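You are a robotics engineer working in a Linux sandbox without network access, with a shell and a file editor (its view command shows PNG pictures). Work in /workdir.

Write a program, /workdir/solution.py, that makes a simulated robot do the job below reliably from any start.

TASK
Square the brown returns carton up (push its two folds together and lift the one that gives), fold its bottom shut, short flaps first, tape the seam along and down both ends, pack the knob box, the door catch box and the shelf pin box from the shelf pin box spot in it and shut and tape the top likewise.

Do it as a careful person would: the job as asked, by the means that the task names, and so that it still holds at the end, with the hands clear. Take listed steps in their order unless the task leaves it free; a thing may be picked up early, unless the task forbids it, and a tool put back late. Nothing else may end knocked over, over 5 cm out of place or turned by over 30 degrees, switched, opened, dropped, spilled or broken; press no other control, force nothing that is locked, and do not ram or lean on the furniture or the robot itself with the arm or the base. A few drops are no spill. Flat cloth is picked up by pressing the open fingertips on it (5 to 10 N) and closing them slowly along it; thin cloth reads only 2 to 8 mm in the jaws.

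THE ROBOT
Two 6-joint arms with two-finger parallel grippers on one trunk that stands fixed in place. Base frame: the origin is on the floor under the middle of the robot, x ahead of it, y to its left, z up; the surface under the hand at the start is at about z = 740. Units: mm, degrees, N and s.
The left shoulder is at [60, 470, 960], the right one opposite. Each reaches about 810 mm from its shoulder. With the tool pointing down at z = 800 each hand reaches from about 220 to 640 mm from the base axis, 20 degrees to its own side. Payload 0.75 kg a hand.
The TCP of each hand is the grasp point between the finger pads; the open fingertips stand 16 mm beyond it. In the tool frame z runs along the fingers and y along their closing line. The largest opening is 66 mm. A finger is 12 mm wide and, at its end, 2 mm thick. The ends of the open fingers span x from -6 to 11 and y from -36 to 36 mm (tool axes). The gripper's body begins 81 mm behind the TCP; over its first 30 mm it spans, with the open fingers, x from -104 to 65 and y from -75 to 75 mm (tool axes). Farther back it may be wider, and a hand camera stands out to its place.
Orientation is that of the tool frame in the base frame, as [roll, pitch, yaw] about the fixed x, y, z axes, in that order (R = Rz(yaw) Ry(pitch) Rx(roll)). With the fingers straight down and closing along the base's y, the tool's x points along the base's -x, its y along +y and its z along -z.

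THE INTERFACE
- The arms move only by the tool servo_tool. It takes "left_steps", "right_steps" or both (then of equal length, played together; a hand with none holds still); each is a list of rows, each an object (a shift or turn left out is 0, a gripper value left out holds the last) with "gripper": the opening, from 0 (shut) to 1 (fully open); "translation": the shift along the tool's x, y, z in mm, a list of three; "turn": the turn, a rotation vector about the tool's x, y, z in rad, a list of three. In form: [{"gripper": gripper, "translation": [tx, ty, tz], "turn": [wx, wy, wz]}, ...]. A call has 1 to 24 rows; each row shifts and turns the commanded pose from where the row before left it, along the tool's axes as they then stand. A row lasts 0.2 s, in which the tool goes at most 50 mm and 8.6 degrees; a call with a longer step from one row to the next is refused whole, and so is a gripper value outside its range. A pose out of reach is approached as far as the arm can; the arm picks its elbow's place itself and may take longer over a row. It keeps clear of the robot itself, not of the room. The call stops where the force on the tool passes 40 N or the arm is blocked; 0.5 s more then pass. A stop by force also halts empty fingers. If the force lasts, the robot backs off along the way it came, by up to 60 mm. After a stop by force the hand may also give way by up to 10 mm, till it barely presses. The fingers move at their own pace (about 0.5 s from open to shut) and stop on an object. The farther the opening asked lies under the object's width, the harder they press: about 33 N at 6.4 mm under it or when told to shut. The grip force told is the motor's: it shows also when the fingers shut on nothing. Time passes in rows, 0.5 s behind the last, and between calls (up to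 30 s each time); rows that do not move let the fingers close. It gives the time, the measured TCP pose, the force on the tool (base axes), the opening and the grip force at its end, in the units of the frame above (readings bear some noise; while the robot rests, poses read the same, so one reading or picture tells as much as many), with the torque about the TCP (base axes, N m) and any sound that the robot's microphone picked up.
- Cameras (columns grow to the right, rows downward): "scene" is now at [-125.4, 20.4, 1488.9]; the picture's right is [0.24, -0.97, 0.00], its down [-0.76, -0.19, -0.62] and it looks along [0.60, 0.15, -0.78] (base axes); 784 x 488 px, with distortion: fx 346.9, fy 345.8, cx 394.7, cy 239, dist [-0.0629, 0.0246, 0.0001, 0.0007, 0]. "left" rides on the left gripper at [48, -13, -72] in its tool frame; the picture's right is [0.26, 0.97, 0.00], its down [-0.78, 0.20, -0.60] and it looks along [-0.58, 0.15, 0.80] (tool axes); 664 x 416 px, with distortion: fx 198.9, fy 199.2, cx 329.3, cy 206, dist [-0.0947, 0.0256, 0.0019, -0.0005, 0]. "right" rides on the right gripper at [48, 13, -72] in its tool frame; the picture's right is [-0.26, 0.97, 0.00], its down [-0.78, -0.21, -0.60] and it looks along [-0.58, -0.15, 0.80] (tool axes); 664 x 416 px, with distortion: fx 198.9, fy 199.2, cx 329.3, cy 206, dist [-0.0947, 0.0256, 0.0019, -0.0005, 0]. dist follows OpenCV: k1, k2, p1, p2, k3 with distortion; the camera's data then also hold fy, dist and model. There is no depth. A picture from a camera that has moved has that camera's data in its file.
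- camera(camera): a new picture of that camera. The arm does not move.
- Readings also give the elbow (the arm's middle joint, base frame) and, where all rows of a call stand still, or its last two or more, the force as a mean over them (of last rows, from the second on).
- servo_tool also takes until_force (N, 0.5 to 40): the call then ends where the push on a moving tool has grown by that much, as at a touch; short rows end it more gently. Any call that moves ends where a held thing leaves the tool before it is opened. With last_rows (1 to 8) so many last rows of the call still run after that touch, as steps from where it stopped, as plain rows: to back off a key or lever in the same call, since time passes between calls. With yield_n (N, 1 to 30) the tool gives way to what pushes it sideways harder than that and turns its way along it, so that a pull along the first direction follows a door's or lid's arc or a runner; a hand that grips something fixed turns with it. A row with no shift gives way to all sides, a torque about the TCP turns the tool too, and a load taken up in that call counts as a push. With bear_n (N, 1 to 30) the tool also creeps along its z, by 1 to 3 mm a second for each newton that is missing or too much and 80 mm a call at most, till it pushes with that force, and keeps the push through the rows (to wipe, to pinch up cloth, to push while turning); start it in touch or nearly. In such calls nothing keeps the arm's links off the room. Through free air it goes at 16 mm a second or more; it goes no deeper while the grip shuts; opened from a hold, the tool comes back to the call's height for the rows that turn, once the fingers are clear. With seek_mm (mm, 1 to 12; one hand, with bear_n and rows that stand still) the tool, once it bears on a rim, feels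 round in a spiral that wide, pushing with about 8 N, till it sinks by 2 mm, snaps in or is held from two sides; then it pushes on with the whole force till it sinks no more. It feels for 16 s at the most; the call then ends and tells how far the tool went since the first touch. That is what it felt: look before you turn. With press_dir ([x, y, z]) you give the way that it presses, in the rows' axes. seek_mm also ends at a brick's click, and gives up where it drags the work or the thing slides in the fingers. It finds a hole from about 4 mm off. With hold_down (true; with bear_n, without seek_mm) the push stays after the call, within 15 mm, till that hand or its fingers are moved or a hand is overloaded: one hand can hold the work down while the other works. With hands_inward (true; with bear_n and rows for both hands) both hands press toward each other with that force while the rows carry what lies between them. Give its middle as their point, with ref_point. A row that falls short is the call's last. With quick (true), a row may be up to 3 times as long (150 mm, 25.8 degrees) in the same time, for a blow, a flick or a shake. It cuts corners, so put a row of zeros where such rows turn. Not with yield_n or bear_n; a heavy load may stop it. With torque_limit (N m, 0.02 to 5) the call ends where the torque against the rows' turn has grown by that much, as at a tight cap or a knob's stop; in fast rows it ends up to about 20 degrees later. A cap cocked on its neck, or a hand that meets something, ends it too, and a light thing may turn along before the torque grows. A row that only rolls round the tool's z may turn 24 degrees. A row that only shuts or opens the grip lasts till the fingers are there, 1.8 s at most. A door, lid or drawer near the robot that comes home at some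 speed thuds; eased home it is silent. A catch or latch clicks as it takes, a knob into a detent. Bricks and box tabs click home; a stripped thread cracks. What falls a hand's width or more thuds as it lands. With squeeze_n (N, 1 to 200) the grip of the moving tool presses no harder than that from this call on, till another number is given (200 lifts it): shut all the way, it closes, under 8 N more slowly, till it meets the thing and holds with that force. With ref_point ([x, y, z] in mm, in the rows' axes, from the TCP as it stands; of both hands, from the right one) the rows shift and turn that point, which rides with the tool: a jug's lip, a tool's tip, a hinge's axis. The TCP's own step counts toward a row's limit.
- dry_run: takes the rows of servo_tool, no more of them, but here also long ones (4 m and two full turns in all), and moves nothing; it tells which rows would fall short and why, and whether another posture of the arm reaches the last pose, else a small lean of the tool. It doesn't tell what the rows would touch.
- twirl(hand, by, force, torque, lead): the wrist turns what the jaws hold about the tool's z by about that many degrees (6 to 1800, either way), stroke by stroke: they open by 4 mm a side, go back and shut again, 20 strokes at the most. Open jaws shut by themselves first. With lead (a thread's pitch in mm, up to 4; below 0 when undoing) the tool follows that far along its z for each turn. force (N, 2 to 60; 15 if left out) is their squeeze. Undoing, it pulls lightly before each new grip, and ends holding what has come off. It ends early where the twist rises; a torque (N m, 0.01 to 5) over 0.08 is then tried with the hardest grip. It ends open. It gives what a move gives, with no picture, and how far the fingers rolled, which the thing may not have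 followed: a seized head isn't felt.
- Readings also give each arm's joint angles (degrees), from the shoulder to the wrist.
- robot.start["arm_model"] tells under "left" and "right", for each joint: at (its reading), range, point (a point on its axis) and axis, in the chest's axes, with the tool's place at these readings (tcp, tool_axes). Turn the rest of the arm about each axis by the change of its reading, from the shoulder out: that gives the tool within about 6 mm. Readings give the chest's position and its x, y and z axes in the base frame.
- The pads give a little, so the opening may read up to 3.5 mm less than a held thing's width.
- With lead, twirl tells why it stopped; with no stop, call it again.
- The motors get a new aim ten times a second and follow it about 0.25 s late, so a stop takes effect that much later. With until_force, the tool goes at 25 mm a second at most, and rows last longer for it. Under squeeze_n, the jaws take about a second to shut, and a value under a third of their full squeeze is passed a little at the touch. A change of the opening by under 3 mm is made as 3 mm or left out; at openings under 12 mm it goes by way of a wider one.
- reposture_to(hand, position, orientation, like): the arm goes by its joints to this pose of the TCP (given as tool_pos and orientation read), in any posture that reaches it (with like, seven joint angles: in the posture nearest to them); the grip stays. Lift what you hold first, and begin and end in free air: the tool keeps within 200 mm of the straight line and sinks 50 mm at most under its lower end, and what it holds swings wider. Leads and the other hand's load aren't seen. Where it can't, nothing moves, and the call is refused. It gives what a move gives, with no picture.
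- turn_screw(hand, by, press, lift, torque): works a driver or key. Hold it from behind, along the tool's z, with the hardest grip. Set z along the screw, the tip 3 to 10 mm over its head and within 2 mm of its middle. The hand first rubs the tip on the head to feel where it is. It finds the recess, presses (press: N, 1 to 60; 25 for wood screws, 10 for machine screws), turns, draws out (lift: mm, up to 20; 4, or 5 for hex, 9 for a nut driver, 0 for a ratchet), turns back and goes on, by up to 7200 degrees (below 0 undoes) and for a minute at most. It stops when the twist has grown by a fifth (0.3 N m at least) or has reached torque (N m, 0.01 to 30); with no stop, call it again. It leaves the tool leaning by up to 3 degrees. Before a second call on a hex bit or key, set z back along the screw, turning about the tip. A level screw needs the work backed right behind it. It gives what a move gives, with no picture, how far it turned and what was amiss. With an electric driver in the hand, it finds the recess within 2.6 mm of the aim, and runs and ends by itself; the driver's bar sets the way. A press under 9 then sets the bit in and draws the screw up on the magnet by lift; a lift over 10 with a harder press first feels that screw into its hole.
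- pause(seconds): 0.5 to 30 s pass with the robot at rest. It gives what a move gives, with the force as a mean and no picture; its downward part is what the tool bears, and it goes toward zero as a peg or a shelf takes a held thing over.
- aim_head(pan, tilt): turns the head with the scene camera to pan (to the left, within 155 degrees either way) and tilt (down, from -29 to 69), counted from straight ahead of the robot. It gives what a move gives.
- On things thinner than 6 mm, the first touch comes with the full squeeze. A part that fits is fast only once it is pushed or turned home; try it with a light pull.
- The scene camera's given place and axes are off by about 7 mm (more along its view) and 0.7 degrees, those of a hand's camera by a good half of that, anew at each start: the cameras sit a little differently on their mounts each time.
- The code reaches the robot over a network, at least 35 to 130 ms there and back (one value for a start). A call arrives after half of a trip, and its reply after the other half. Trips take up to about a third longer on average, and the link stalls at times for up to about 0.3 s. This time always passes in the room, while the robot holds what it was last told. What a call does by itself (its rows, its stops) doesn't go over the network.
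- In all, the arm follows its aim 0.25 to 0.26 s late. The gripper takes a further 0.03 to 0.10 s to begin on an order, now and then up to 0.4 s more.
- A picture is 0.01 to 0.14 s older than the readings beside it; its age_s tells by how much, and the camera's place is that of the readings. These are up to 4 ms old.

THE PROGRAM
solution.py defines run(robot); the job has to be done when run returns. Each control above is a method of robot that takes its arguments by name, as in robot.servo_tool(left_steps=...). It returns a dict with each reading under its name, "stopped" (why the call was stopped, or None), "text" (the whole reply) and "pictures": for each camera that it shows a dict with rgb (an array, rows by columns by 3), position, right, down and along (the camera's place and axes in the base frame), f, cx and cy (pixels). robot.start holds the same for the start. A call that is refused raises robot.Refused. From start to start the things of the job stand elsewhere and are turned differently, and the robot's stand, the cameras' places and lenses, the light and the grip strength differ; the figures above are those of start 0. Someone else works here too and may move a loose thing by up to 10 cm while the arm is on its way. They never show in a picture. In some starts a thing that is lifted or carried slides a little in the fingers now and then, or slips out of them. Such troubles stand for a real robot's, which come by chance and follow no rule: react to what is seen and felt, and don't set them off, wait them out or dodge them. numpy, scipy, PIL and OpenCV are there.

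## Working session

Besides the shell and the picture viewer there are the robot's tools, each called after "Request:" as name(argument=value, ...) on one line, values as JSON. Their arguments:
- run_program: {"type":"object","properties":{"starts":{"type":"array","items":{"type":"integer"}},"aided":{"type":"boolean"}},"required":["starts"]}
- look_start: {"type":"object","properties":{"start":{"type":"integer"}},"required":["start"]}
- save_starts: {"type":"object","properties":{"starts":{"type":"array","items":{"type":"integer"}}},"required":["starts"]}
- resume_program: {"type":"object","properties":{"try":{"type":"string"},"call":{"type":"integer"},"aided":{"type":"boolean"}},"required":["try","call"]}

Start 0 reads:
t: 0.0
left_tool_pos: [343.9, 85.0, 1021.6]
left_orientation: [179.4, -0.4, -180.0]
left_wrist_force: [0.7, -0.8, 0.7]
left_ft_torque: [0.02, 0.0, -0.03]
left_grip_width: 65.9
left_gripper_force: 0.0
left_joint angles: [53.6, 25.2, 0.0, 61.9, 0.0, 93.7, 53.5]
left_elbow: [167.9, 324.0, 1205.9]
right_tool_pos: [374.6, -186.1, 998.0]
right_orientation: [-179.5, -0.5, -180.0]
right_wrist_force: [-0.8, 0.8, -0.5]
right_ft_torque: [-0.02, 0.01, -0.03]
right_grip_width: 65.9
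right_gripper_force: 0.0
right_joint angles: [42.1, 13.7, 0.0, 83.9, 0.0, 83.1, 42.0]
right_elbow: [155.9, -384.0, 1236.9]
chest position: [-0.0, -0.2, 959.9]
chest axes: [[1.0, 0.0, 0.0], [0.0, 1.0, 0.0], [0.0, 0.0, 1.0]]
head pan, tilt: [14.1, 51.7]
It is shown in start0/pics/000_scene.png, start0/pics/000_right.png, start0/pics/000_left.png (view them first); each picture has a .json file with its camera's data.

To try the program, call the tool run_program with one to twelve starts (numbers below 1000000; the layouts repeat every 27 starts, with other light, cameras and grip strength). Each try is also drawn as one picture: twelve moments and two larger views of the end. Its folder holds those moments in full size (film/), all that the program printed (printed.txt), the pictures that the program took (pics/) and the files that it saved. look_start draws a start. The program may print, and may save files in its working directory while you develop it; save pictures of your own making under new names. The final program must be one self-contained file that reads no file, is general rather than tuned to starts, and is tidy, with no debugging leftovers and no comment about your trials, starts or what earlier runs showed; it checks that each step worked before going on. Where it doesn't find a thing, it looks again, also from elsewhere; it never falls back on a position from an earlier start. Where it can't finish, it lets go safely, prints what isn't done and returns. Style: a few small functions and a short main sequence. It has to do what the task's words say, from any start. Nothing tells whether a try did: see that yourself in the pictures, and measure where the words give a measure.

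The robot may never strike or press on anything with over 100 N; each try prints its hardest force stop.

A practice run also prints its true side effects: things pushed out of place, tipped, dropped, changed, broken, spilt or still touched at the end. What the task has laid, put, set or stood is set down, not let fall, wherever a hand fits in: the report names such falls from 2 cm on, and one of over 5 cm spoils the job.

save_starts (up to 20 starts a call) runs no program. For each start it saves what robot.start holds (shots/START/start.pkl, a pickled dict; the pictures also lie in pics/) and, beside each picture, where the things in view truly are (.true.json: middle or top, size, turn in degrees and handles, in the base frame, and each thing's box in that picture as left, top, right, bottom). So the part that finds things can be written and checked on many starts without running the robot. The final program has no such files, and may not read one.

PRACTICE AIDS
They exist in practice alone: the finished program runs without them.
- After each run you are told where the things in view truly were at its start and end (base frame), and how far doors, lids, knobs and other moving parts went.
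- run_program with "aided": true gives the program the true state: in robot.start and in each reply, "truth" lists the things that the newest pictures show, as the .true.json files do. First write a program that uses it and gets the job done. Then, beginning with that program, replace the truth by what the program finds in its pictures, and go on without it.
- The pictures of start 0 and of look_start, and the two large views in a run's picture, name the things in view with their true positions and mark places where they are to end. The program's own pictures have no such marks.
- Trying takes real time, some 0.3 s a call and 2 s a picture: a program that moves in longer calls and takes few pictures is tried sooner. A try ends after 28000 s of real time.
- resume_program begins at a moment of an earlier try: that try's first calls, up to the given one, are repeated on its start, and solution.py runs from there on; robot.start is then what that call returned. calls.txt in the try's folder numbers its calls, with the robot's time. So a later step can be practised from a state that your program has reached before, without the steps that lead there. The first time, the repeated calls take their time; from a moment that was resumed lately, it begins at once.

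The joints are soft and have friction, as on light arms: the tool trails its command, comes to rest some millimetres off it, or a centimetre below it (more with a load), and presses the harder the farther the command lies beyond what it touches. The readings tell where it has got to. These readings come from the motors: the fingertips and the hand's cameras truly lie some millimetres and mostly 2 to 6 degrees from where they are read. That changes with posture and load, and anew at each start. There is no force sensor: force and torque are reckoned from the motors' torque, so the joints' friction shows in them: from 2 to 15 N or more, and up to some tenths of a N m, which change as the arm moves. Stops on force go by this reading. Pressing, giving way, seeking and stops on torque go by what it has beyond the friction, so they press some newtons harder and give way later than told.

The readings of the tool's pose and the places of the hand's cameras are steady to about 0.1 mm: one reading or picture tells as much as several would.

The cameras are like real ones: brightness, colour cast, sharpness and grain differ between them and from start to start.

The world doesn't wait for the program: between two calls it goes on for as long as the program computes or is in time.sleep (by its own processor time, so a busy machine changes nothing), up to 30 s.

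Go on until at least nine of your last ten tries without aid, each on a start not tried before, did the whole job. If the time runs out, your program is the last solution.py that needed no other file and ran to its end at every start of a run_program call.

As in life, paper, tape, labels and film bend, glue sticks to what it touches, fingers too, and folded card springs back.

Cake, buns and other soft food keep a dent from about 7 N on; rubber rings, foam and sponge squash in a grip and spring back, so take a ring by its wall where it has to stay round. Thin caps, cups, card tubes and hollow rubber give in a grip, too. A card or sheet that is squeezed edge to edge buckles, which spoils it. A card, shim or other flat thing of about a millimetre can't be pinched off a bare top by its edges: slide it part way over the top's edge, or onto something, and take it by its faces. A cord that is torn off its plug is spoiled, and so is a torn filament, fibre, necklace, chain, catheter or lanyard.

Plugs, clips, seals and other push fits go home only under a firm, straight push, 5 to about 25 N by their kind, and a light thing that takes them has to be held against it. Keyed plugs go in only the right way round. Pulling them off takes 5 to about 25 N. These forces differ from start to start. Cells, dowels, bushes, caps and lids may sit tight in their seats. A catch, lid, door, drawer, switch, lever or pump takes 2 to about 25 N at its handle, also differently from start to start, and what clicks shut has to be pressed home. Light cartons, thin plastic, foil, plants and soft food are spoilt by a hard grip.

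```bash
cd /workdir; ls -laR . | head -50; cat start0/pics/*.json; nproc; free -g; python3 -c "import cv2, scipy, numpy; print(cv2.__version__, scipy.__version__, numpy.__version__)"
```

```text
.:
total 16
drwxr-xr-x  4 agent agent 4096 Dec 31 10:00 .
drwxr-xr-x 22 root  root  4096 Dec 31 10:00 ..
drwxr-xr-x  2 agent agent 4096 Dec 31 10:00 pics
drwxr-xr-x  3 agent agent 4096 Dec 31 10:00 start0

./pics:
total 8
drwxr-xr-x 2 agent agent 4096 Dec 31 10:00 .
drwxr-xr-x 4 agent agent 4096 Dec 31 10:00 ..

./start0:
total 12
drwxr-xr-x 3 agent agent 4096 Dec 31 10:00 .
drwxr-xr-x 4 agent agent 4096 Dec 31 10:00 ..
drwxr-xr-x 2 agent agent 4096 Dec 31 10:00 pics

./start0/pics:
total 1308
drwxr-xr-x 2 agent agent   4096 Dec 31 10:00 .
drwxr-xr-x 3 agent agent   4096 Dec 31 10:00 ..
-rw-r--r-- 1 agent agent    274 Jan  1  1970 000_left.json
-rw-r--r-- 1 agent agent 418942 Jan  1  1970 000_left.png
-rw-r--r-- 1 agent agent    278 Jan  1  1970 000_right.json
-rw-r--r-- 1 agent agent 437205 Jan  1  1970 000_right.png
-rw-r--r-- 1 agent agent    274 Jan  1  1970 000_scene.json
-rw-r--r-- 1 agent agent 456856 Jan  1  1970 000_scene.png
{"position": [295.9, 71.6, 1094.9], "right": [-0.2556, 0.9667, 0.0127], "down": [0.7803, 0.1985, 0.5931], "along": [0.5709, 0.1616, -0.8049], "f": 198.9, "cx": 329.3, "cy": 206.0, "fy": 199.2, "dist": [-0.0947, 0.0256, 0.0019, -0.0005, 0], "model": "radial", "age_s": 0.113}{"position": [326.3, -172.7, 1069.5], "right": [0.2556, 0.9667, -0.0099], "down": [0.7808, -0.2004, 0.5919], "along": [0.5702, -0.1591, -0.8059], "f": 198.9, "cx": 329.3, "cy": 206.0, "fy": 199.2, "dist": [-0.0947, 0.0256, 0.0019, -0.0005, 0], "model": "radial", "age_s": 0.132}{"position": [-125.4, 20.4, 1488.9], "right": [0.2428, -0.9701, 0.0], "down": [-0.7613, -0.1906, -0.6198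], "along": [0.6013, 0.1505, -0.7848], "f": 346.9, "cx": 394.7, "cy": 239.0, "fy": 345.8, "dist": [-0.0629, 0.0246, 0.0001, 0.0007, 0], "model": "radial", "age_s": 0.138}2
               total        used        free      shared  buff/cache   available
Mem:               3           0           3           0           0           3
Swap:              0           0           0
4.12.0 1.16.1 2.3.5
```

View /workdir/start0/pics/000_scene.png

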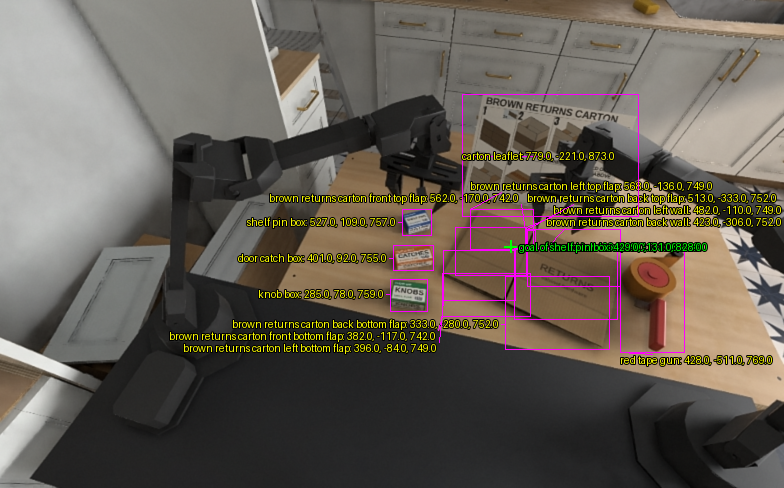

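View /workdir/start0/pics/000_right.png

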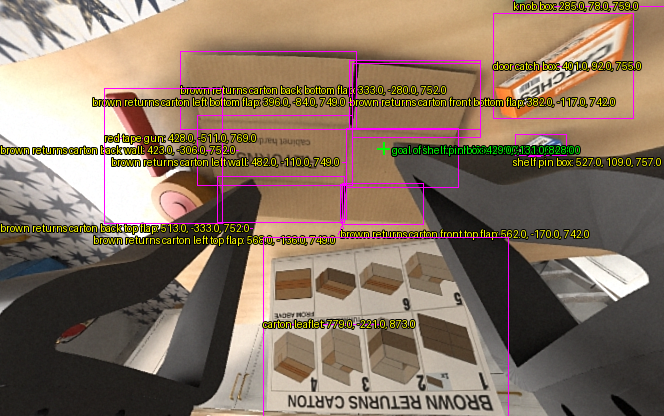

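View /workdir/start0/pics/000_left.png

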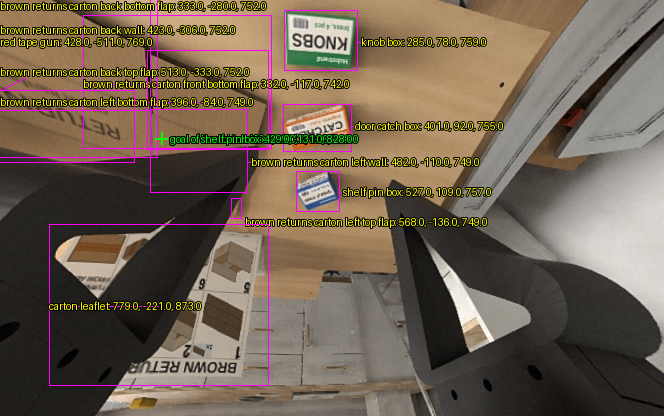

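Request:
save_starts(starts=[0,1,2,3,4,5,6,7,8,9,10,11,12,13,14,15,16,17,18,19])

```text
shots/0: start.pkl, pics/000_scene.true.json, pics/000_right.true.json, pics/000_left.true.json
shots/1: start.pkl, pics/000_scene.true.json, pics/000_right.true.json, pics/000_left.true.json
shots/2: start.pkl, pics/000_scene.true.json, pics/000_right.true.json, pics/000_left.true.json
shots/3: start.pkl, pics/000_scene.true.json, pics/000_right.true.json, pics/000_left.true.json
shots/4: start.pkl, pics/000_scene.true.json, pics/000_right.true.json, pics/000_left.true.json
shots/5: start.pkl, pics/000_scene.true.json, pics/000_right.true.json, pics/000_left.true.json
shots/6: start.pkl, pics/000_scene.true.json, pics/000_right.true.json, pics/000_left.true.json
shots/7: start.pkl, pics/000_scene.true.json, pics/000_right.true.json, pics/000_left.true.json
shots/8: start.pkl, pics/000_scene.true.json, pics/000_right.true.json, pics/000_left.true.json
shots/9: start.pkl, pics/000_scene.true.json, pics/000_right.true.json, pics/000_left.true.json
shots/10: start.pkl, pics/000_scene.true.json, pics/000_right.true.json, pics/000_left.true.json
shots/11: start.pkl, pics/000_scene.true.json, pics/000_right.true.json, pics/000_left.true.json
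shots/12: start.pkl, pics/000_scene.true.json, pics/000_right.true.json, pics/000_left.true.json
shots/13: start.pkl, pics/000_scene.true.json, pics/000_right.true.json, pics/000_left.true.json
shots/14: start.pkl, pics/000_scene.true.json, pics/000_right.true.json, pics/000_left.true.json
shots/15: start.pkl, pics/000_scene.true.json, pics/000_right.true.json, pics/000_left.true.json
shots/16: start.pkl, pics/000_scene.true.json, pics/000_right.true.json, pics/000_left.true.json
shots/17: start.pkl, pics/000_scene.true.json, pics/000_right.true.json, pics/000_left.true.json
shots/18: start.pkl, pics/000_scene.true.json, pics/000_right.true.json, pics/000_left.true.json
shots/19: start.pkl, pics/000_scene.true.json, pics/000_right.true.json, pics/000_left.true.json
```

Request:
save_starts(starts=[20,21,22,23,24,25,26])

```text
shots/20: start.pkl, pics/000_scene.true.json, pics/000_right.true.json, pics/000_left.true.json
shots/21: start.pkl, pics/000_scene.true.json, pics/000_right.true.json, pics/000_left.true.json
shots/22: start.pkl, pics/000_scene.true.json, pics/000_right.true.json, pics/000_left.true.json
shots/23: start.pkl, pics/000_scene.true.json, pics/000_right.true.json, pics/000_left.true.json
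shots/24: start.pkl, pics/000_scene.true.json, pics/000_right.true.json, pics/000_left.true.json
shots/25: start.pkl, pics/000_scene.true.json, pics/000_right.true.json, pics/000_left.true.json
shots/26: start.pkl, pics/000_scene.true.json, pics/000_right.true.json, pics/000_left.true.json
```

```bash
cd /workdir; ls shots/0 shots/0/pics; cat shots/0/pics/000_scene.true.json; echo; python3 -c "
import pickle
d=pickle.load(open('shots/0/start.pkl','rb'))
for k,v in d.items():
    if k=='pictures':
        for c,p in v.items(): print(c,{a:(b if a!='rgb' else b.shape) for a,b in p.items()})
    else: print(k,v)
"
```

```text
shots/0:
pics
start.pkl

shots/0/pics:
000_left.json
000_left.png
000_left.true.json
000_right.json
000_right.png
000_right.true.json
000_scene.json
000_scene.png
000_scene.true.json
{"time_s": 0.0, "things": [{"name": "knob box", "centre": [285.0, 78.0, 759.0], "size": [85.0, 55.0, 38.0], "yaw": -85.0, "tilt": 0, "foot_top_z": [740.0, 778.0], "box": [390, 279, 427, 311]}, {"name": "brown returns carton inside", "top": [429.0, -131.0, 828.0], "size": [228.0, 158.0], "yaw": -107.0}, {"name": "door catch box", "centre": [401.0, 92.0, 755.0], "size": [100.0, 45.0, 30.0], "yaw": -66.0, "tilt": 0, "foot_top_z": [740.0, 770.0], "box": [393, 245, 433, 270]}, {"name": "shelf pin box", "centre": [527.0, 109.0, 757.0], "size": [70.0, 50.0, 34.0], "yaw": -57.0, "tilt": 0, "foot_top_z": [740.0, 774.0], "box": [402, 209, 431, 235]}, {"name": "brown returns carton back bottom flap", "centre": [333.0, -280.0, 752.0], "handles": [[289.0, -307.0, 752.0]], "moves": "turns", "axis": [-0.29, -0.96, 0.0], "pivot": [375.0, -292.0, 752.0], "now": 0.0, "shut_open": [90.0, 0.0], "box": [505, 276, 609, 349]}, {"name": "brown returns carton front bottom flap", "centre": [382.0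, -117.0, 742.0], "handles": [[360.0, -69.0, 742.0]], "moves": "turns", "axis": [0.29, 0.96, 0.0], "pivot": [423.0, -129.0, 742.0], "now": 0.0, "shut_open": [90.0, 0.0], "box": [442, 273, 530, 316]}, {"name": "brown returns carton left bottom flap", "centre": [396.0, -84.0, 749.0], "handles": [[355.0, -100.0, 750.0]], "moves": "turns", "axis": [-0.29, -0.96, 0.03], "pivot": [437.0, -97.0, 749.0], "now": 0.0, "shut_open": [90.0, 0.0], "box": [443, 250, 515, 300]}, {"name": "brown returns carton back wall", "centre": [423.0, -306.0, 752.0], "moves": "turns", "axis": [-0.96, 0.29, 0.0], "pivot": [389.0, -421.0, 750.0], "now": 178.0, "shut_open": [90.0, 0.0], "box": [514, 248, 617, 319]}, {"name": "brown returns carton left wall", "centre": [482.0, -110.0, 749.0], "moves": "turns", "axis": [-0.96, 0.29, 0.0], "pivot": [458.0, -191.0, 750.0], "now": 2.0, "shut_open": [90.0, 0.0], "box": [455, 227, 526, 275]}, {"name": "brown returns carton back top flap", "centre": [513.0, -333.0, 752.0], "handles": [[547.0, -343.0, 752.0]], "moves": "turns", "axis": [0.29, 0.96, 0.0], "pivot": [472.0, -321.0, 752.0], "now": 0.0, "shut_open": [90.0, 0.0], "box": [527, 229, 620, 286]}, {"name": "brown returns carton front top flap", "centre": [562.0, -170.0, 742.0], "handles": [[595.0, -180.0, 742.0]], "moves": "turns", "axis": [-0.29, -0.96, 0.0], "pivot": [520.0, -158.0, 742.0], "now": 0.0, "shut_open": [90.0, 0.0], "box": [525, 230, 535, 249]}, {"name": "brown returns carton left top flap", "centre": [568.0, -136.0, 749.0], "handles": [[601.0, -146.0, 749.0]], "moves": "turns", "axis": [0.29, 0.96, -0.03], "pivot": [527.0, -123.0, 749.0], "now": 0.0, "shut_open": [90.0, 0.0], "box": [470, 209, 533, 249]}, {"name": "red tape gun", "centre": [428.0, -511.0, 769.0], "size": [307.0, 125.0, 58.0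], "yaw": -14.0, "tilt": 0, "foot_top_z": [740.0, 798.0], "handles": [[333.0, -506.0, 769.0]], "box": [620, 249, 684, 352]}, {"name": "carton leaflet", "centre": [779.0, -221.0, 873.0], "size": [420.0, 193.0, 265.0], "yaw": -90.0, "tilt": 0, "foot_top_z": [740.0, 1005.0], "box": [462, 94, 638, 216]}]}
stopped None
text t: 0.0
left_tool_pos: [343.9, 85.0, 1021.6]
left_orientation: [179.4, -0.4, -180.0]
left_wrist_force: [0.7, -0.8, 0.7]
left_ft_torque: [0.02, 0.0, -0.03]
left_grip_width: 65.9
left_gripper_force: 0.0
left_joint angles: [53.6, 25.2, 0.0, 61.9, 0.0, 93.7, 53.5]
left_elbow: [167.9, 324.0, 1205.9]
right_tool_pos: [374.6, -186.1, 998.0]
right_orientation: [-179.5, -0.5, -180.0]
right_wrist_force: [-0.8, 0.8, -0.5]
right_ft_torque: [-0.02, 0.01, -0.03]
right_grip_width: 65.9
right_gripper_force: 0.0
right_joint angles: [42.1, 13.7, 0.0, 83.9, 0.0, 83.1, 42.0]
right_elbow: [155.9, -384.0, 1236.9]
chest position: [-0.0, -0.2, 959.9]
chest axes: [[1.0, 0.0, 0.0], [0.0, 1.0, 0.0], [0.0, 0.0, 1.0]]
head pan, tilt: [14.1, 51.7]
t 0.0
left_tool_pos [343.9, 85.0, 1021.6]
left_orientation [179.4, -0.4, -180.0]
left_wrist_force [0.7, -0.8, 0.7]
left_ft_torque [0.02, 0.0, -0.03]
left_grip_width 65.9
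left_gripper_force 0.0
left_joint angles [53.6, 25.2, 0.0, 61.9, 0.0, 93.7, 53.5]
left_elbow [167.9, 324.0, 1205.9]
right_tool_pos [374.6, -186.1, 998.0]
right_orientation [-179.5, -0.5, -180.0]
right_wrist_force [-0.8, 0.8, -0.5]
right_ft_torque [-0.02, 0.01, -0.03]
right_grip_width 65.9
right_gripper_force 0.0
right_joint angles [42.1, 13.7, 0.0, 83.9, 0.0, 83.1, 42.0]
right_elbow [155.9, -384.0, 1236.9]
chest position [-0.0, -0.2, 959.9]
chest axes [[1.0, 0.0, 0.0], [0.0, 1.0, 0.0], [0.0, 0.0, 1.0]]
head pan, tilt [14.1, 51.7]
scene {'position': array([-125.4,   20.4, 1488.9]), 'right': array([ 0.2428, -0.9701,  0.    ]), 'down': array([-0.7613, -0.1906, -0.6198]), 'along': array([ 0.6013,  0.1505, -0.7848]), 'f': 346.9, 'cx': 394.7, 'cy': 239.0, 'fy': 345.8, 'dist': array([-0.0629,  0.0246,  0.0001,  0.0007,  0.    ]), 'model': 'radial', 'age_s': 0.138, 'rgb': (488, 784, 3)}
right {'position': array([ 326.3, -172.7, 1069.5]), 'right': array([ 0.2556,  0.9667, -0.0099]), 'down': array([ 0.7808, -0.2004,  0.5919]), 'along': array([ 0.5702, -0.1591, -0.8059]), 'f': 198.9, 'cx': 329.3, 'cy': 206.0, 'fy': 199.2, 'dist': array([-0.0947,  0.0256,  0.0019, -0.0005,  0.    ]), 'model': 'radial', 'age_s': 0.132, 'rgb': (416, 664, 3)}
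left {'position': array([ 295.9,   71.6, 1094.9]), 'right': array([-0.2556,  0.9667,  0.0127]), 'down': array([0.7803, 0.1985, 0.5931]), 'along': array([ 0.5709,  0.1616, -0.8049]), 'f': 198.9, 'cx': 329.3, 'cy': 206.0, 'fy': 199.2, 'dist': array([-0.0947,  0.0256,  0.0019, -0.0005,  0.    ]), 'model': 'radial', 'age_s': 0.113, 'rgb': (416, 664, 3)}
arm_model {'left': {'at': [53.6, 25.15, 0.0, 61.92, 0.0, 93.71, 53.53], 'range': [[-175.0, 175.0], [-104.0, 70.0], [0.0, 0.0], [2.0, 178.0], [-175.0, 175.0], [-105.0, 126.0], [-175.0, 175.0]], 'point': [[60.0, 470.0, -48.0], [60.0, 470.0, 0.0], [60.0, 470.0, 0.0], [167.7, 324.0, 246.2], [286.2, 163.2, 256.5], [345.5, 82.8, 261.6], [344.6, 84.0, 156.8]], 'axis': [[0.0, 0.0, -1.0], [0.8049, 0.5934, 0.0], [0.0, 0.0, 0.0], [0.8049, 0.5934, 0.0], [-0.5926, 0.8038, -0.0511], [0.8049, 0.5934, 0.0], [0.0081, -0.011, 0.9999]], 'slides': [False, False, False, False, False, False, False], 'tcp': [343.9, 85.0, 61.8], 'tool_axes': [[-1.0, 0.0003, 0.0073], [0.0004, 0.9999, 0.011], [-0.0073, 0.011, -0.9999]]}, 'right': {'at': [42.08, 13.7, 0.0, 83.87, -0.01, 83.15, 41.99], 'range': [[-175.0, 175.0], [-104.0, 70.0], [0.0, 0.0], [2.0, 178.0], [-175.0, 175.0], [-105.0, 126.0], [-175.0, 175.0]], 'point': [[60.0, -470.0, -48.1], [60.0, -470.0, 0.0], [60.0, -470.0, 0.0], [155.7, -383.6, 277.4], [302.8, -250.7, 251.0], [376.4, -184.3, 237.9], [375.4, -185.2, 133.1]], 'axis': [[0.0, 0.0, 1.0], [-0.6702, 0.7422, 0.0], [0.0, 0.0, 0.0], [-0.6702, 0.7422, 0.0], [0.7357, 0.6644, -0.1317], [-0.6702, 0.7422, -0.0002], [-0.0091, -0.0085, -0.9999]], 'slides': [False, False, False, False, False, False, False], 'tcp': [374.6, -186.0, 38.1], 'tool_axes': [[-1.0, -0.0008, 0.0084], [-0.0008, 1.0, -0.0085], [-0.0084, -0.0085, -0.9999]]}}
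```

```bash
cd /workdir; python3 -c "
import json,pickle
for s in range(27):
    d=json.load(open(f'shots/{s}/pics/000_scene.true.json'))
    st=pickle.load(open(f'shots/{s}/start.pkl','rb'))
    print(s, st['left_tool_pos'], st['right_tool_pos'], st['chest position'], st['head pan, tilt'], st['pictures']['scene']['position'])
    for t in d['things']:
        if 'flap' in t['name'] : continue
        print('    ',t['name'],t.get('centre',t.get('top')),t.get('size'),t.get('yaw'),t.get('handles',''),t.get('pivot',''),t.get('now',''),t.get('foot_top_z',''))
"
python3 -c "
import cv2,numpy as np
ims=[cv2.imread(f'/workdir/shots/{s}/pics/000_scene.png') for s in range(27)]
for k in range(3):
    g=np.vstack([np.hstack([cv2.resize(i,(653,406)) for i in ims[k*9+r*3:k*9+r*3+3]]) for r in range(3)])
    cv2.imwrite(f'/workdir/pics/all{k}.png',g)
"
```

```text
0 [343.9, 85.0, 1021.6] [374.6, -186.1, 998.0] [-0.0, -0.2, 959.9] [14.1, 51.7] [-125.4   20.4 1488.9]
     knob box [285.0, 78.0, 759.0] [85.0, 55.0, 38.0] -85.0    [740.0, 778.0]
     brown returns carton inside [429.0, -131.0, 828.0] [228.0, 158.0] -107.0    
     door catch box [401.0, 92.0, 755.0] [100.0, 45.0, 30.0] -66.0    [740.0, 770.0]
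     shelf pin box [527.0, 109.0, 757.0] [70.0, 50.0, 34.0] -57.0    [740.0, 774.0]
     brown returns carton back wall [423.0, -306.0, 752.0] None None  [389.0, -421.0, 750.0] 178.0 
     brown returns carton left wall [482.0, -110.0, 749.0] None None  [458.0, -191.0, 750.0] 2.0 
     red tape gun [428.0, -511.0, 769.0] [307.0, 125.0, 58.0] -14.0 [[333.0, -506.0, 769.0]]   [740.0, 798.0]
     carton leaflet [779.0, -221.0, 873.0] [420.0, 193.0, 265.0] -90.0    [740.0, 1005.0]
1 [336.6, 110.0, 1010.0] [389.9, -150.2, 975.7] [-0.1, -0.2, 960.1] [-10.5, 55.5] [-132.1  -13.9 1488.3]
     knob box [323.0, 171.0, 759.0] [85.0, 55.0, 38.0] -83.0    [740.0, 778.0]
     brown returns carton inside [434.0, -126.0, 828.0] [228.0, 158.0] -110.0    
     door catch box [410.0, 150.0, 755.0] [100.0, 45.0, 30.0] -95.0    [740.0, 770.0]
     shelf pin box [520.0, 120.0, 757.0] [70.0, 50.0, 34.0] -81.0    [740.0, 774.0]
     brown returns carton left wall [488.0, -108.0, 749.0] None None  [459.0, -188.0, 750.0] 2.0 
     brown returns carton back wall [419.0, -301.0, 752.0] None None  [378.0, -414.0, 750.0] 178.0 
     carton leaflet [780.0, -190.0, 873.0] [420.0, 193.0, 265.0] -90.0    [740.0, 1005.0]
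     red tape gun [420.0, -550.0, 769.0] [307.0, 125.0, 58.0] 10.0 [[331.0, -583.0, 769.0]]   [740.0, 798.0]
2 [341.0, 94.7, 1013.9] [363.1, -207.3, 1045.9] [0.1, 0.0, 960.1] [-16.1, 51.0] [-129.   -22.5 1494.4]
     knob box [330.0, 104.0, 759.0] [85.0, 55.0, 38.0] -105.0    [740.0, 778.0]
     brown returns carton inside [446.0, -164.0, 828.0] [228.0, 158.0] -116.0    
     door catch box [437.0, 172.0, 755.0] [100.0, 45.0, 30.0] -91.0    [740.0, 770.0]
     shelf pin box [538.0, 114.0, 757.0] [70.0, 50.0, 34.0] -101.0    [740.0, 774.0]
     brown returns carton back wall [411.0, -336.0, 752.0] None None  [357.0, -443.0, 750.0] 178.0 
     brown returns carton left wall [502.0, -152.0, 749.0] None None  [464.0, -228.0, 750.0] 2.0 
3 [274.0, 95.2, 1055.6] [365.9, -202.4, 980.8] [0.0, -0.0, 960.0] [-18.7, 60.2] [-140.2  -22.6 1482.3]
     knob box [317.0, 114.0, 759.0] [85.0, 55.0, 38.0] 155.0    [740.0, 778.0]
     brown returns carton inside [372.0, -111.0, 828.0] [228.0, 158.0] -108.0    
     door catch box [428.0, 171.0, 755.0] [100.0, 45.0, 30.0] 90.0    [740.0, 770.0]
     shelf pin box [537.0, 96.0, 757.0] [70.0, 50.0, 34.0] -47.0    [740.0, 774.0]
     brown returns carton back wall [361.0, -286.0, 752.0] None None  [323.0, -400.0, 750.0] 178.0 
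     brown returns carton left wall [425.0, -92.0, 749.0] None None  [398.0, -173.0, 750.0] 2.0 
     red tape gun [455.0, -532.0, 769.0] [307.0, 125.0, 58.0] -7.0 [[361.0, -537.0, 769.0]]   [740.0, 798.0]
     carton leaflet [781.0, -248.0, 873.0] [420.0, 193.0, 265.0] -101.0    [740.0, 1005.0]
4 [320.7, 150.8, 1063.0] [338.4, -103.2, 999.0] [-0.1, 0.1, 960.0] [-14.1, 63.5] [-142.8  -16.1 1478.3]
     knob box [319.0, 132.0, 759.0] [85.0, 55.0, 38.0] 3.0    [740.0, 778.0]
     brown returns carton inside [415.0, -55.0, 828.0] [228.0, 158.0] -90.0    
     door catch box [468.0, 162.0, 755.0] [100.0, 45.0, 30.0] -86.0    [740.0, 770.0]
     shelf pin box [570.0, 170.0, 757.0] [70.0, 50.0, 34.0] -81.0    [740.0, 774.0]
     brown returns carton left wall [460.0, -20.0, 749.0] None None  [460.0, -105.0, 750.0] 2.0 
     brown returns carton back wall [460.0, -225.0, 752.0] None None  [460.0, -345.0, 750.0] 178.0 
5 [317.3, 157.0, 1056.8] [344.3, -81.2, 1003.5] [0.2, 0.1, 960.0] [15.5, 47.5] [-125.4   22.7 1499.6]
     knob box [348.0, 202.0, 759.0] [85.0, 55.0, 38.0] -41.0    [740.0, 778.0]
     brown returns carton inside [384.0, -20.0, 828.0] [228.0, 158.0] -85.0    
     door catch box [475.0, 240.0, 755.0] [100.0, 45.0, 30.0] -115.0    [740.0, 770.0]
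     shelf pin box [593.0, 139.0, 757.0] [70.0, 50.0, 34.0] -72.0    [740.0, 774.0]
     brown returns carton left wall [425.0, 19.0, 749.0] None None  [433.0, -65.0, 750.0] 2.0 
     brown returns carton back wall [444.0, -185.0, 752.0] None None  [456.0, -304.0, 750.0] 178.0 
6 [353.8, 222.5, 1049.0] [331.5, -123.6, 1012.9] [0.1, 0.0, 960.1] [-12.3, 54.9] [-131.9  -16.4 1489.1]
     brown returns carton [464.0, -76.0, 742.0] [240.0, 101.0, 4.0] -91.0    [740.0, 743.0]
     knob box [309.0, 188.0, 759.0] [85.0, 55.0, 38.0] -96.0    [740.0, 778.0]
     brown returns carton inside [419.0, -75.0, 828.0] [228.0, 158.0] -91.0    
     door catch box [426.0, 208.0, 755.0] [100.0, 45.0, 30.0] 109.0    [740.0, 770.0]
     shelf pin box [527.0, 229.0, 757.0] [70.0, 50.0, 34.0] -102.0    [740.0, 774.0]
     brown returns carton left wall [464.0, -41.0, 749.0] None None  [464.0, -126.0, 750.0] 2.0 
     brown returns carton back wall [462.0, -246.0, 752.0] None None  [461.0, -366.0, 750.0] 178.0 
     red tape gun [437.0, -449.0, 769.0] [307.0, 125.0, 58.0] 21.0 [[356.0, -499.0, 769.0]]   [740.0, 798.0]
7 [380.5, 172.6, 990.4] [343.3, -86.3, 1020.5] [0.1, 0.0, 959.9] [-0.9, 55.4] [-1.3080e+02 -1.2000e+00  1.4883e+03]
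     knob box [343.0, 205.0, 759.0] [85.0, 55.0, 38.0] -12.0    [740.0, 778.0]
     brown returns carton inside [415.0, -55.0, 828.0] [228.0, 158.0] -90.0    
     door catch box [470.0, 241.0, 755.0] [100.0, 45.0, 30.0] 53.0    [740.0, 770.0]
     shelf pin box [570.0, 170.0, 757.0] [70.0, 50.0, 34.0] -81.0    [740.0, 774.0]
     brown returns carton left wall [460.0, -20.0, 749.0] None None  [460.0, -105.0, 750.0] 2.0 
     brown returns carton back wall [460.0, -225.0, 752.0] None None  [460.0, -345.0, 750.0] 178.0 
8 [328.1, 132.9, 997.5] [323.7, -144.5, 1041.3] [-0.1, -0.1, 960.0] [-6.9, 42.9] [-118.7  -10.7 1506.6]
     brown returns carton [407.0, -124.0, 742.0] [240.0, 101.0, 4.0] -73.0    [740.0, 743.0]
     knob box [339.0, 85.0, 759.0] [85.0, 55.0, 38.0] -170.0    [740.0, 778.0]
     brown returns carton inside [365.0, -137.0, 828.0] [228.0, 158.0] -73.0    
     door catch box [431.0, 99.0, 755.0] [100.0, 45.0, 30.0] 89.0    [740.0, 770.0]
     shelf pin box [534.0, 163.0, 757.0] [70.0, 50.0, 34.0] -83.0    [740.0, 774.0]
     brown returns carton left wall [397.0, -90.0, 749.0] None None  [422.0, -172.0, 750.0] 2.0 
     brown returns carton back wall [458.0, -286.0, 752.0] None None  [493.0, -401.0, 750.0] 178.0 
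9 [331.5, 124.8, 1033.7] [326.4, -137.2, 1011.0] [0.1, 0.1, 959.9] [-3.5, 55.3] [-130.7   -4.7 1488.5]
     knob box [350.0, 120.0, 759.0] [85.0, 55.0, 38.0] -84.0    [740.0, 778.0]
     brown returns carton inside [415.0, -105.0, 828.0] [228.0, 158.0] -90.0    
     door catch box [450.0, 185.0, 755.0] [100.0, 45.0, 30.0] -39.0    [740.0, 770.0]
     shelf pin box [570.0, 120.0, 757.0] [70.0, 50.0, 34.0] -81.0    [740.0, 774.0]
     brown returns carton left wall [460.0, -70.0, 749.0] None None  [460.0, -155.0, 750.0] 2.0 
     brown returns carton back wall [460.0, -275.0, 752.0] None None  [460.0, -395.0, 750.0] 178.0 
10 [327.2, 135.3, 989.2] [325.1, -140.4, 1059.0] [0.0, 0.0, 960.0] [-4.8, 57.1] [-132.9   -6.2 1486.2]
     brown returns carton [414.0, -114.0, 742.0] [240.0, 101.0, 4.0] -89.0    [740.0, 743.0]
     knob box [312.0, 173.0, 759.0] [85.0, 55.0, 38.0] -85.0    [740.0, 778.0]
     brown returns carton inside [369.0, -115.0, 828.0] [228.0, 158.0] -89.0    
     door catch box [429.0, 119.0, 755.0] [100.0, 45.0, 30.0] -105.0    [740.0, 770.0]
     shelf pin box [548.0, 80.0, 757.0] [70.0, 50.0, 34.0] -56.0    [740.0, 774.0]
     brown returns carton left wall [414.0, -79.0, 749.0] None None  [415.0, -164.0, 750.0] 2.0 
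     brown returns carton back wall [416.0, -284.0, 752.0] None None  [418.0, -404.0, 750.0] 178.0 
11 [382.5, 169.7, 990.2] [367.6, -199.6, 1032.7] [0.1, 0.0, 960.0] [-9.5, 52.3] [-128.3  -13.3 1492.6]
     brown returns carton [441.0, -143.0, 742.0] [240.0, 101.0, 4.0] -95.0    [740.0, 743.0]
     knob box [344.0, 145.0, 759.0] [85.0, 55.0, 38.0] -151.0    [740.0, 778.0]
     brown returns carton inside [396.0, -139.0, 828.0] [228.0, 158.0] -95.0    
     door catch box [466.0, 154.0, 755.0] [100.0, 45.0, 30.0] 107.0    [740.0, 770.0]
     shelf pin box [571.0, 124.0, 757.0] [70.0, 50.0, 34.0] -115.0    [740.0, 774.0]
     brown returns carton back wall [427.0, -312.0, 752.0] None None  [418.0, -432.0, 750.0] 178.0 
     brown returns carton left wall [444.0, -108.0, 749.0] None None  [437.0, -193.0, 750.0] 2.0 
     red tape gun [490.0, -526.0, 769.0] [307.0, 125.0, 58.0] 24.0 [[411.0, -580.0, 769.0]]   [740.0, 798.0]
12 [340.4, 98.2, 1009.0] [358.8, -215.3, 1037.6] [0.1, 0.0, 960.1] [-13.3, 49.2] [-126.2  -19.1 1497. ]
     knob box [369.0, 119.0, 759.0] [85.0, 55.0, 38.0] -108.0    [740.0, 778.0]
     brown returns carton inside [465.0, -126.0, 828.0] [228.0, 158.0] -91.0    
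     door catch box [542.0, 178.0, 755.0] [100.0, 45.0, 30.0] 82.0    [740.0, 770.0]
     shelf pin box [648.0, 104.0, 757.0] [70.0, 50.0, 34.0] -84.0    [740.0, 774.0]
     brown returns carton back wall [506.0, -297.0, 752.0] None None  [504.0, -417.0, 750.0] 178.0 
     brown returns carton left wall [510.0, -92.0, 749.0] None None  [509.0, -177.0, 750.0] 2.0 
     red tape gun [512.0, -497.0, 769.0] [307.0, 125.0, 58.0] 29.0 [[438.0, -557.0, 769.0]]   [740.0, 798.0]
13 [359.8, 214.2, 1050.6] [265.8, -116.5, 1073.8] [0.1, -0.1, 960.1] [-5.0, 42.0] [-117.7   -7.7 1507.9]
     brown returns carton [457.0, -66.0, 742.0] [240.0, 101.0, 4.0] -79.0    [740.0, 743.0]
     knob box [349.0, 160.0, 759.0] [85.0, 55.0, 38.0] 163.0    [740.0, 778.0]
     brown returns carton inside [413.0, -74.0, 828.0] [228.0, 158.0] -79.0    
     door catch box [478.0, 165.0, 755.0] [100.0, 45.0, 30.0] 88.0    [740.0, 770.0]
     shelf pin box [585.0, 170.0, 757.0] [70.0, 50.0, 34.0] -103.0    [740.0, 774.0]
     brown returns carton left wall [450.0, -32.0, 749.0] None None  [466.0, -115.0, 750.0] 2.0 
     brown returns carton back wall [489.0, -233.0, 752.0] None None  [512.0, -351.0, 750.0] 178.0 
14 [319.7, 153.8, 1051.1] [322.3, -145.5, 1032.6] [0.1, 0.2, 960.1] [-11.7, 57.0] [-134.1  -15.1 1486.3]
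     brown returns carton [410.0, -105.0, 742.0] [240.0, 101.0, 4.0] -90.0    [740.0, 743.0]
     knob box [293.0, 165.0, 759.0] [85.0, 55.0, 38.0] -70.0    [740.0, 778.0]
     brown returns carton inside [365.0, -105.0, 828.0] [228.0, 158.0] -90.0    
     door catch box [382.0, 142.0, 755.0] [100.0, 45.0, 30.0] 76.0    [740.0, 770.0]
     shelf pin box [520.0, 120.0, 757.0] [70.0, 50.0, 34.0] -81.0    [740.0, 774.0]
     brown returns carton left wall [410.0, -70.0, 749.0] None None  [410.0, -155.0, 750.0] 2.0 
     brown returns carton back wall [410.0, -275.0, 752.0] None None  [410.0, -395.0, 750.0] 178.0 
15 [394.5, 139.0, 976.7] [316.6, -159.6, 1070.1] [-0.1, -0.0, 960.0] [-6.3, 46.3] [-121.6   -9.4 1501.3]
     brown returns carton [463.0, -71.0, 742.0] [240.0, 101.0, 4.0] -81.0    [740.0, 743.0]
     knob box [396.0, 165.0, 759.0] [85.0, 55.0, 38.0] -78.0    [740.0, 778.0]
     brown returns carton inside [418.0, -78.0, 828.0] [228.0, 158.0] -81.0    
     door catch box [519.0, 165.0, 755.0] [100.0, 45.0, 30.0] -113.0    [740.0, 770.0]
     shelf pin box [617.0, 92.0, 757.0] [70.0, 50.0, 34.0] -57.0    [740.0, 774.0]
     brown returns carton left wall [457.0, -36.0, 749.0] None None  [470.0, -120.0, 750.0] 2.0 
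     brown returns carton back wall [490.0, -239.0, 752.0] None None  [509.0, -357.0, 750.0] 178.0 
16 [314.8, 161.8, 1046.5] [269.6, -107.0, 1070.3] [-0.0, -0.1, 960.0] [5.3, 57.9] [-133.9    6.8 1485.1]
     knob box [342.0, 197.0, 759.0] [85.0, 55.0, 38.0] 122.0    [740.0, 778.0]
     brown returns carton inside [415.0, -55.0, 828.0] [228.0, 158.0] -90.0    
     door catch box [446.0, 149.0, 755.0] [100.0, 45.0, 30.0] -100.0    [740.0, 770.0]
     shelf pin box [570.0, 170.0, 757.0] [70.0, 50.0, 34.0] -81.0    [740.0, 774.0]
     brown returns carton left wall [460.0, -20.0, 749.0] None None  [460.0, -105.0, 750.0] 2.0 
     brown returns carton back wall [460.0, -225.0, 752.0] None None  [460.0, -345.0, 750.0] 178.0 
17 [328.3, 133.1, 1023.3] [445.6, -254.4, 981.1] [0.1, 0.0, 960.1] [12.2, 62.8] [-141.4   14.1 1479.2]
     knob box [289.0, 156.0, 759.0] [85.0, 55.0, 38.0] -92.0    [740.0, 778.0]
     brown returns carton inside [405.0, -86.0, 828.0] [228.0, 158.0] -92.0    
     door catch box [440.0, 129.0, 755.0] [100.0, 45.0, 30.0] -86.0    [740.0, 770.0]
     shelf pin box [557.0, 81.0, 757.0] [70.0, 50.0, 34.0] -98.0    [740.0, 774.0]
     brown returns carton back wall [443.0, -258.0, 752.0] None None  [438.0, -377.0, 750.0] 178.0 
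     brown returns carton left wall [451.0, -53.0, 749.0] None None  [448.0, -138.0, 750.0] 2.0 
     carton leaflet [775.0, -167.0, 873.0] [420.0, 193.0, 265.0] -77.0    [740.0, 1005.0]
     red tape gun [457.0, -574.0, 769.0] [307.0, 125.0, 58.0] -13.0 [[362.0, -570.0, 769.0]]   [740.0, 798.0]
18 [322.3, 147.2, 1051.6] [375.7, -182.8, 980.3] [-0.0, -0.1, 960.0] [-6.1, 52.8] [-128.1   -8.4 1491.9]
     knob box [335.0, 79.0, 759.0] [85.0, 55.0, 38.0] 143.0    [740.0, 778.0]
     brown returns carton inside [422.0, -110.0, 828.0] [228.0, 158.0] -110.0    
     door catch box [495.0, 199.0, 755.0] [100.0, 45.0, 30.0] 59.0    [740.0, 770.0]
     shelf pin box [598.0, 79.0, 757.0] [70.0, 50.0, 34.0] -80.0    [740.0, 774.0]
     brown returns carton back wall [405.0, -285.0, 752.0] None None  [363.0, -397.0, 750.0] 178.0 
     brown returns carton left wall [476.0, -93.0, 749.0] None None  [447.0, -172.0, 750.0] 2.0 
19 [342.5, 93.0, 1031.8] [359.1, -214.4, 1033.9] [0.1, -0.1, 960.1] [10.7, 49.7] [-125.9   15.3 1496.3]
     brown returns carton [376.0, -107.0, 742.0] [240.0, 101.0, 4.0] -75.0    [740.0, 743.0]
     knob box [304.0, 119.0, 759.0] [85.0, 55.0, 38.0] -134.0    [740.0, 778.0]
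     brown returns carton inside [333.0, -119.0, 828.0] [228.0, 158.0] -75.0    
     door catch box [398.0, 150.0, 755.0] [100.0, 45.0, 30.0] -94.0    [740.0, 770.0]
     shelf pin box [523.0, 101.0, 757.0] [70.0, 50.0, 34.0] -97.0    [740.0, 774.0]
     brown returns carton back wall [421.0, -270.0, 752.0] None None  [453.0, -386.0, 750.0] 178.0 
     brown returns carton left wall [367.0, -73.0, 749.0] None None  [390.0, -155.0, 750.0] 2.0 
     red tape gun [432.0, -512.0, 769.0] [307.0, 125.0, 58.0] 36.0 [[366.0, -581.0, 769.0]]   [740.0, 798.0]
20 [328.6, 133.3, 1002.6] [320.3, -151.0, 1032.4] [-0.1, -0.0, 959.9] [16.8, 56.6] [-135.3   21.6 1486.8]
     brown returns carton [489.0, -57.0, 742.0] [240.0, 101.0, 4.0] -74.0    [740.0, 743.0]
     knob box [360.0, 167.0, 759.0] [85.0, 55.0, 38.0] 8.0    [740.0, 778.0]
     brown returns carton inside [446.0, -69.0, 828.0] [228.0, 158.0] -74.0    
     door catch box [468.0, 165.0, 755.0] [100.0, 45.0, 30.0] 58.0    [740.0, 770.0]
     shelf pin box [585.0, 160.0, 757.0] [70.0, 50.0, 34.0] -92.0    [740.0, 774.0]
     brown returns carton left wall [479.0, -23.0, 749.0] None None  [502.0, -105.0, 750.0] 2.0 
     brown returns carton back wall [535.0, -220.0, 752.0] None None  [567.0, -336.0, 750.0] 178.0 
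21 [362.4, 209.2, 1026.4] [344.3, -81.9, 1021.7] [0.1, -0.1, 960.1] [-15.9, 50.7] [-128.6  -22.3 1494.9]
     knob box [346.0, 160.0, 759.0] [85.0, 55.0, 38.0] -49.0    [740.0, 778.0]
     brown returns carton inside [408.0, -47.0, 828.0] [228.0, 158.0] -106.0    
     door catch box [463.0, 226.0, 755.0] [100.0, 45.0, 30.0] -101.0    [740.0, 770.0]
     shelf pin box [575.0, 129.0, 757.0] [70.0, 50.0, 34.0] -114.0    [740.0, 774.0]
     brown returns carton left wall [461.0, -26.0, 749.0] None None  [437.0, -108.0, 750.0] 2.0 
     brown returns carton back wall [404.0, -223.0, 752.0] None None  [370.0, -338.0, 750.0] 178.0 
22 [379.6, 176.0, 990.3] [344.3, -81.3, 987.9] [-0.2, 0.0, 960.1] [1.9, 42.8] [-117.4    3.  1505.9]
     brown returns carton [408.0, -61.0, 742.0] [240.0, 101.0, 4.0] -82.0    [740.0, 743.0]
     knob box [342.0, 185.0, 759.0] [85.0, 55.0, 38.0] 163.0    [740.0, 778.0]
     brown returns carton inside [364.0, -67.0, 828.0] [228.0, 158.0] -82.0    
     door catch box [494.0, 222.0, 755.0] [100.0, 45.0, 30.0] -90.0    [740.0, 770.0]
     shelf pin box [575.0, 188.0, 757.0] [70.0, 50.0, 34.0] -92.0    [740.0, 774.0]
     brown returns carton left wall [403.0, -26.0, 749.0] None None  [415.0, -110.0, 750.0] 2.0 
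     brown returns carton back wall [432.0, -229.0, 752.0] None None  [450.0, -348.0, 750.0] 178.0 
23 [263.7, 121.3, 1073.2] [332.2, -121.2, 997.6] [-0.1, 0.1, 959.7] [2.0, 51.0] [-125.9    2.8 1494.4]
     knob box [311.0, 202.0, 759.0] [85.0, 55.0, 38.0] 131.0    [740.0, 778.0]
     brown returns carton inside [409.0, -57.0, 828.0] [228.0, 158.0] -94.0    
     door catch box [414.0, 234.0, 755.0] [100.0, 45.0, 30.0] -72.0    [740.0, 770.0]
     shelf pin box [537.0, 138.0, 757.0] [70.0, 50.0, 34.0] -96.0    [740.0, 774.0]
     brown returns carton back wall [442.0, -229.0, 752.0] None None  [434.0, -349.0, 750.0] 178.0 
     brown returns carton left wall [456.0, -25.0, 749.0] None None  [450.0, -110.0, 750.0] 2.0 
24 [268.7, 109.9, 1062.5] [331.5, -125.7, 1042.1] [0.0, -0.0, 960.0] [12.9, 52.3] [-129.2   17.9 1492.6]
     knob box [299.0, 161.0, 759.0] [85.0, 55.0, 38.0] -102.0    [740.0, 778.0]
     brown returns carton inside [365.0, -105.0, 828.0] [228.0, 158.0] -90.0    
     door catch box [424.0, 167.0, 755.0] [100.0, 45.0, 30.0] 71.0    [740.0, 770.0]
     shelf pin box [520.0, 120.0, 757.0] [70.0, 50.0, 34.0] -81.0    [740.0, 774.0]
     brown returns carton left wall [410.0, -70.0, 749.0] None None  [410.0, -155.0, 750.0] 2.0 
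     brown returns carton back wall [410.0, -275.0, 752.0] None None  [410.0, -395.0, 750.0] 178.0 
25 [277.6, 84.3, 1055.1] [402.5, -209.5, 974.4] [0.1, -0.0, 959.9] [-1.0, 52.4] [-1.2730e+02 -1.3000e+00  1.4925e+03]
     knob box [308.0, 162.0, 759.0] [85.0, 55.0, 38.0] 34.0    [740.0, 778.0]
     brown returns carton inside [365.0, -105.0, 828.0] [228.0, 158.0] -90.0    
     door catch box [406.0, 102.0, 755.0] [100.0, 45.0, 30.0] 98.0    [740.0, 770.0]
     shelf pin box [520.0, 120.0, 757.0] [70.0, 50.0, 34.0] -81.0    [740.0, 774.0]
     brown returns carton back wall [410.0, -275.0, 752.0] None None  [410.0, -395.0, 750.0] 178.0 
     brown returns carton left wall [410.0, -70.0, 749.0] None None  [410.0, -155.0, 750.0] 2.0 
     red tape gun [420.0, -550.0, 769.0] [307.0, 125.0, 58.0] 10.0 [[331.0, -583.0, 769.0]]   [740.0, 798.0]
     carton leaflet [780.0, -190.0, 873.0] [420.0, 193.0, 265.0] -90.0    [740.0, 1005.0]
26 [350.0, 229.8, 1051.3] [343.5, -83.8, 1009.2] [0.2, 0.0, 960.0] [19.0, 44.5] [-124.2   28.4 1504. ]
     brown returns carton [425.0, -39.0, 742.0] [240.0, 101.0, 4.0] -73.0    [740.0, 743.0]
     knob box [329.0, 249.0, 759.0] [85.0, 55.0, 38.0] -53.0    [740.0, 778.0]
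     brown returns carton inside [382.0, -52.0, 828.0] [228.0, 158.0] -73.0    
     door catch box [449.0, 306.0, 755.0] [100.0, 45.0, 30.0] 161.0    [740.0, 770.0]
     shelf pin box [605.0, 187.0, 757.0] [70.0, 50.0, 34.0] -76.0    [740.0, 774.0]
     brown returns carton left wall [414.0, -5.0, 749.0] None None  [439.0, -86.0, 750.0] 2.0 
     brown returns carton back wall [474.0, -201.0, 752.0] None None  [509.0, -316.0, 750.0] 178.0 
```

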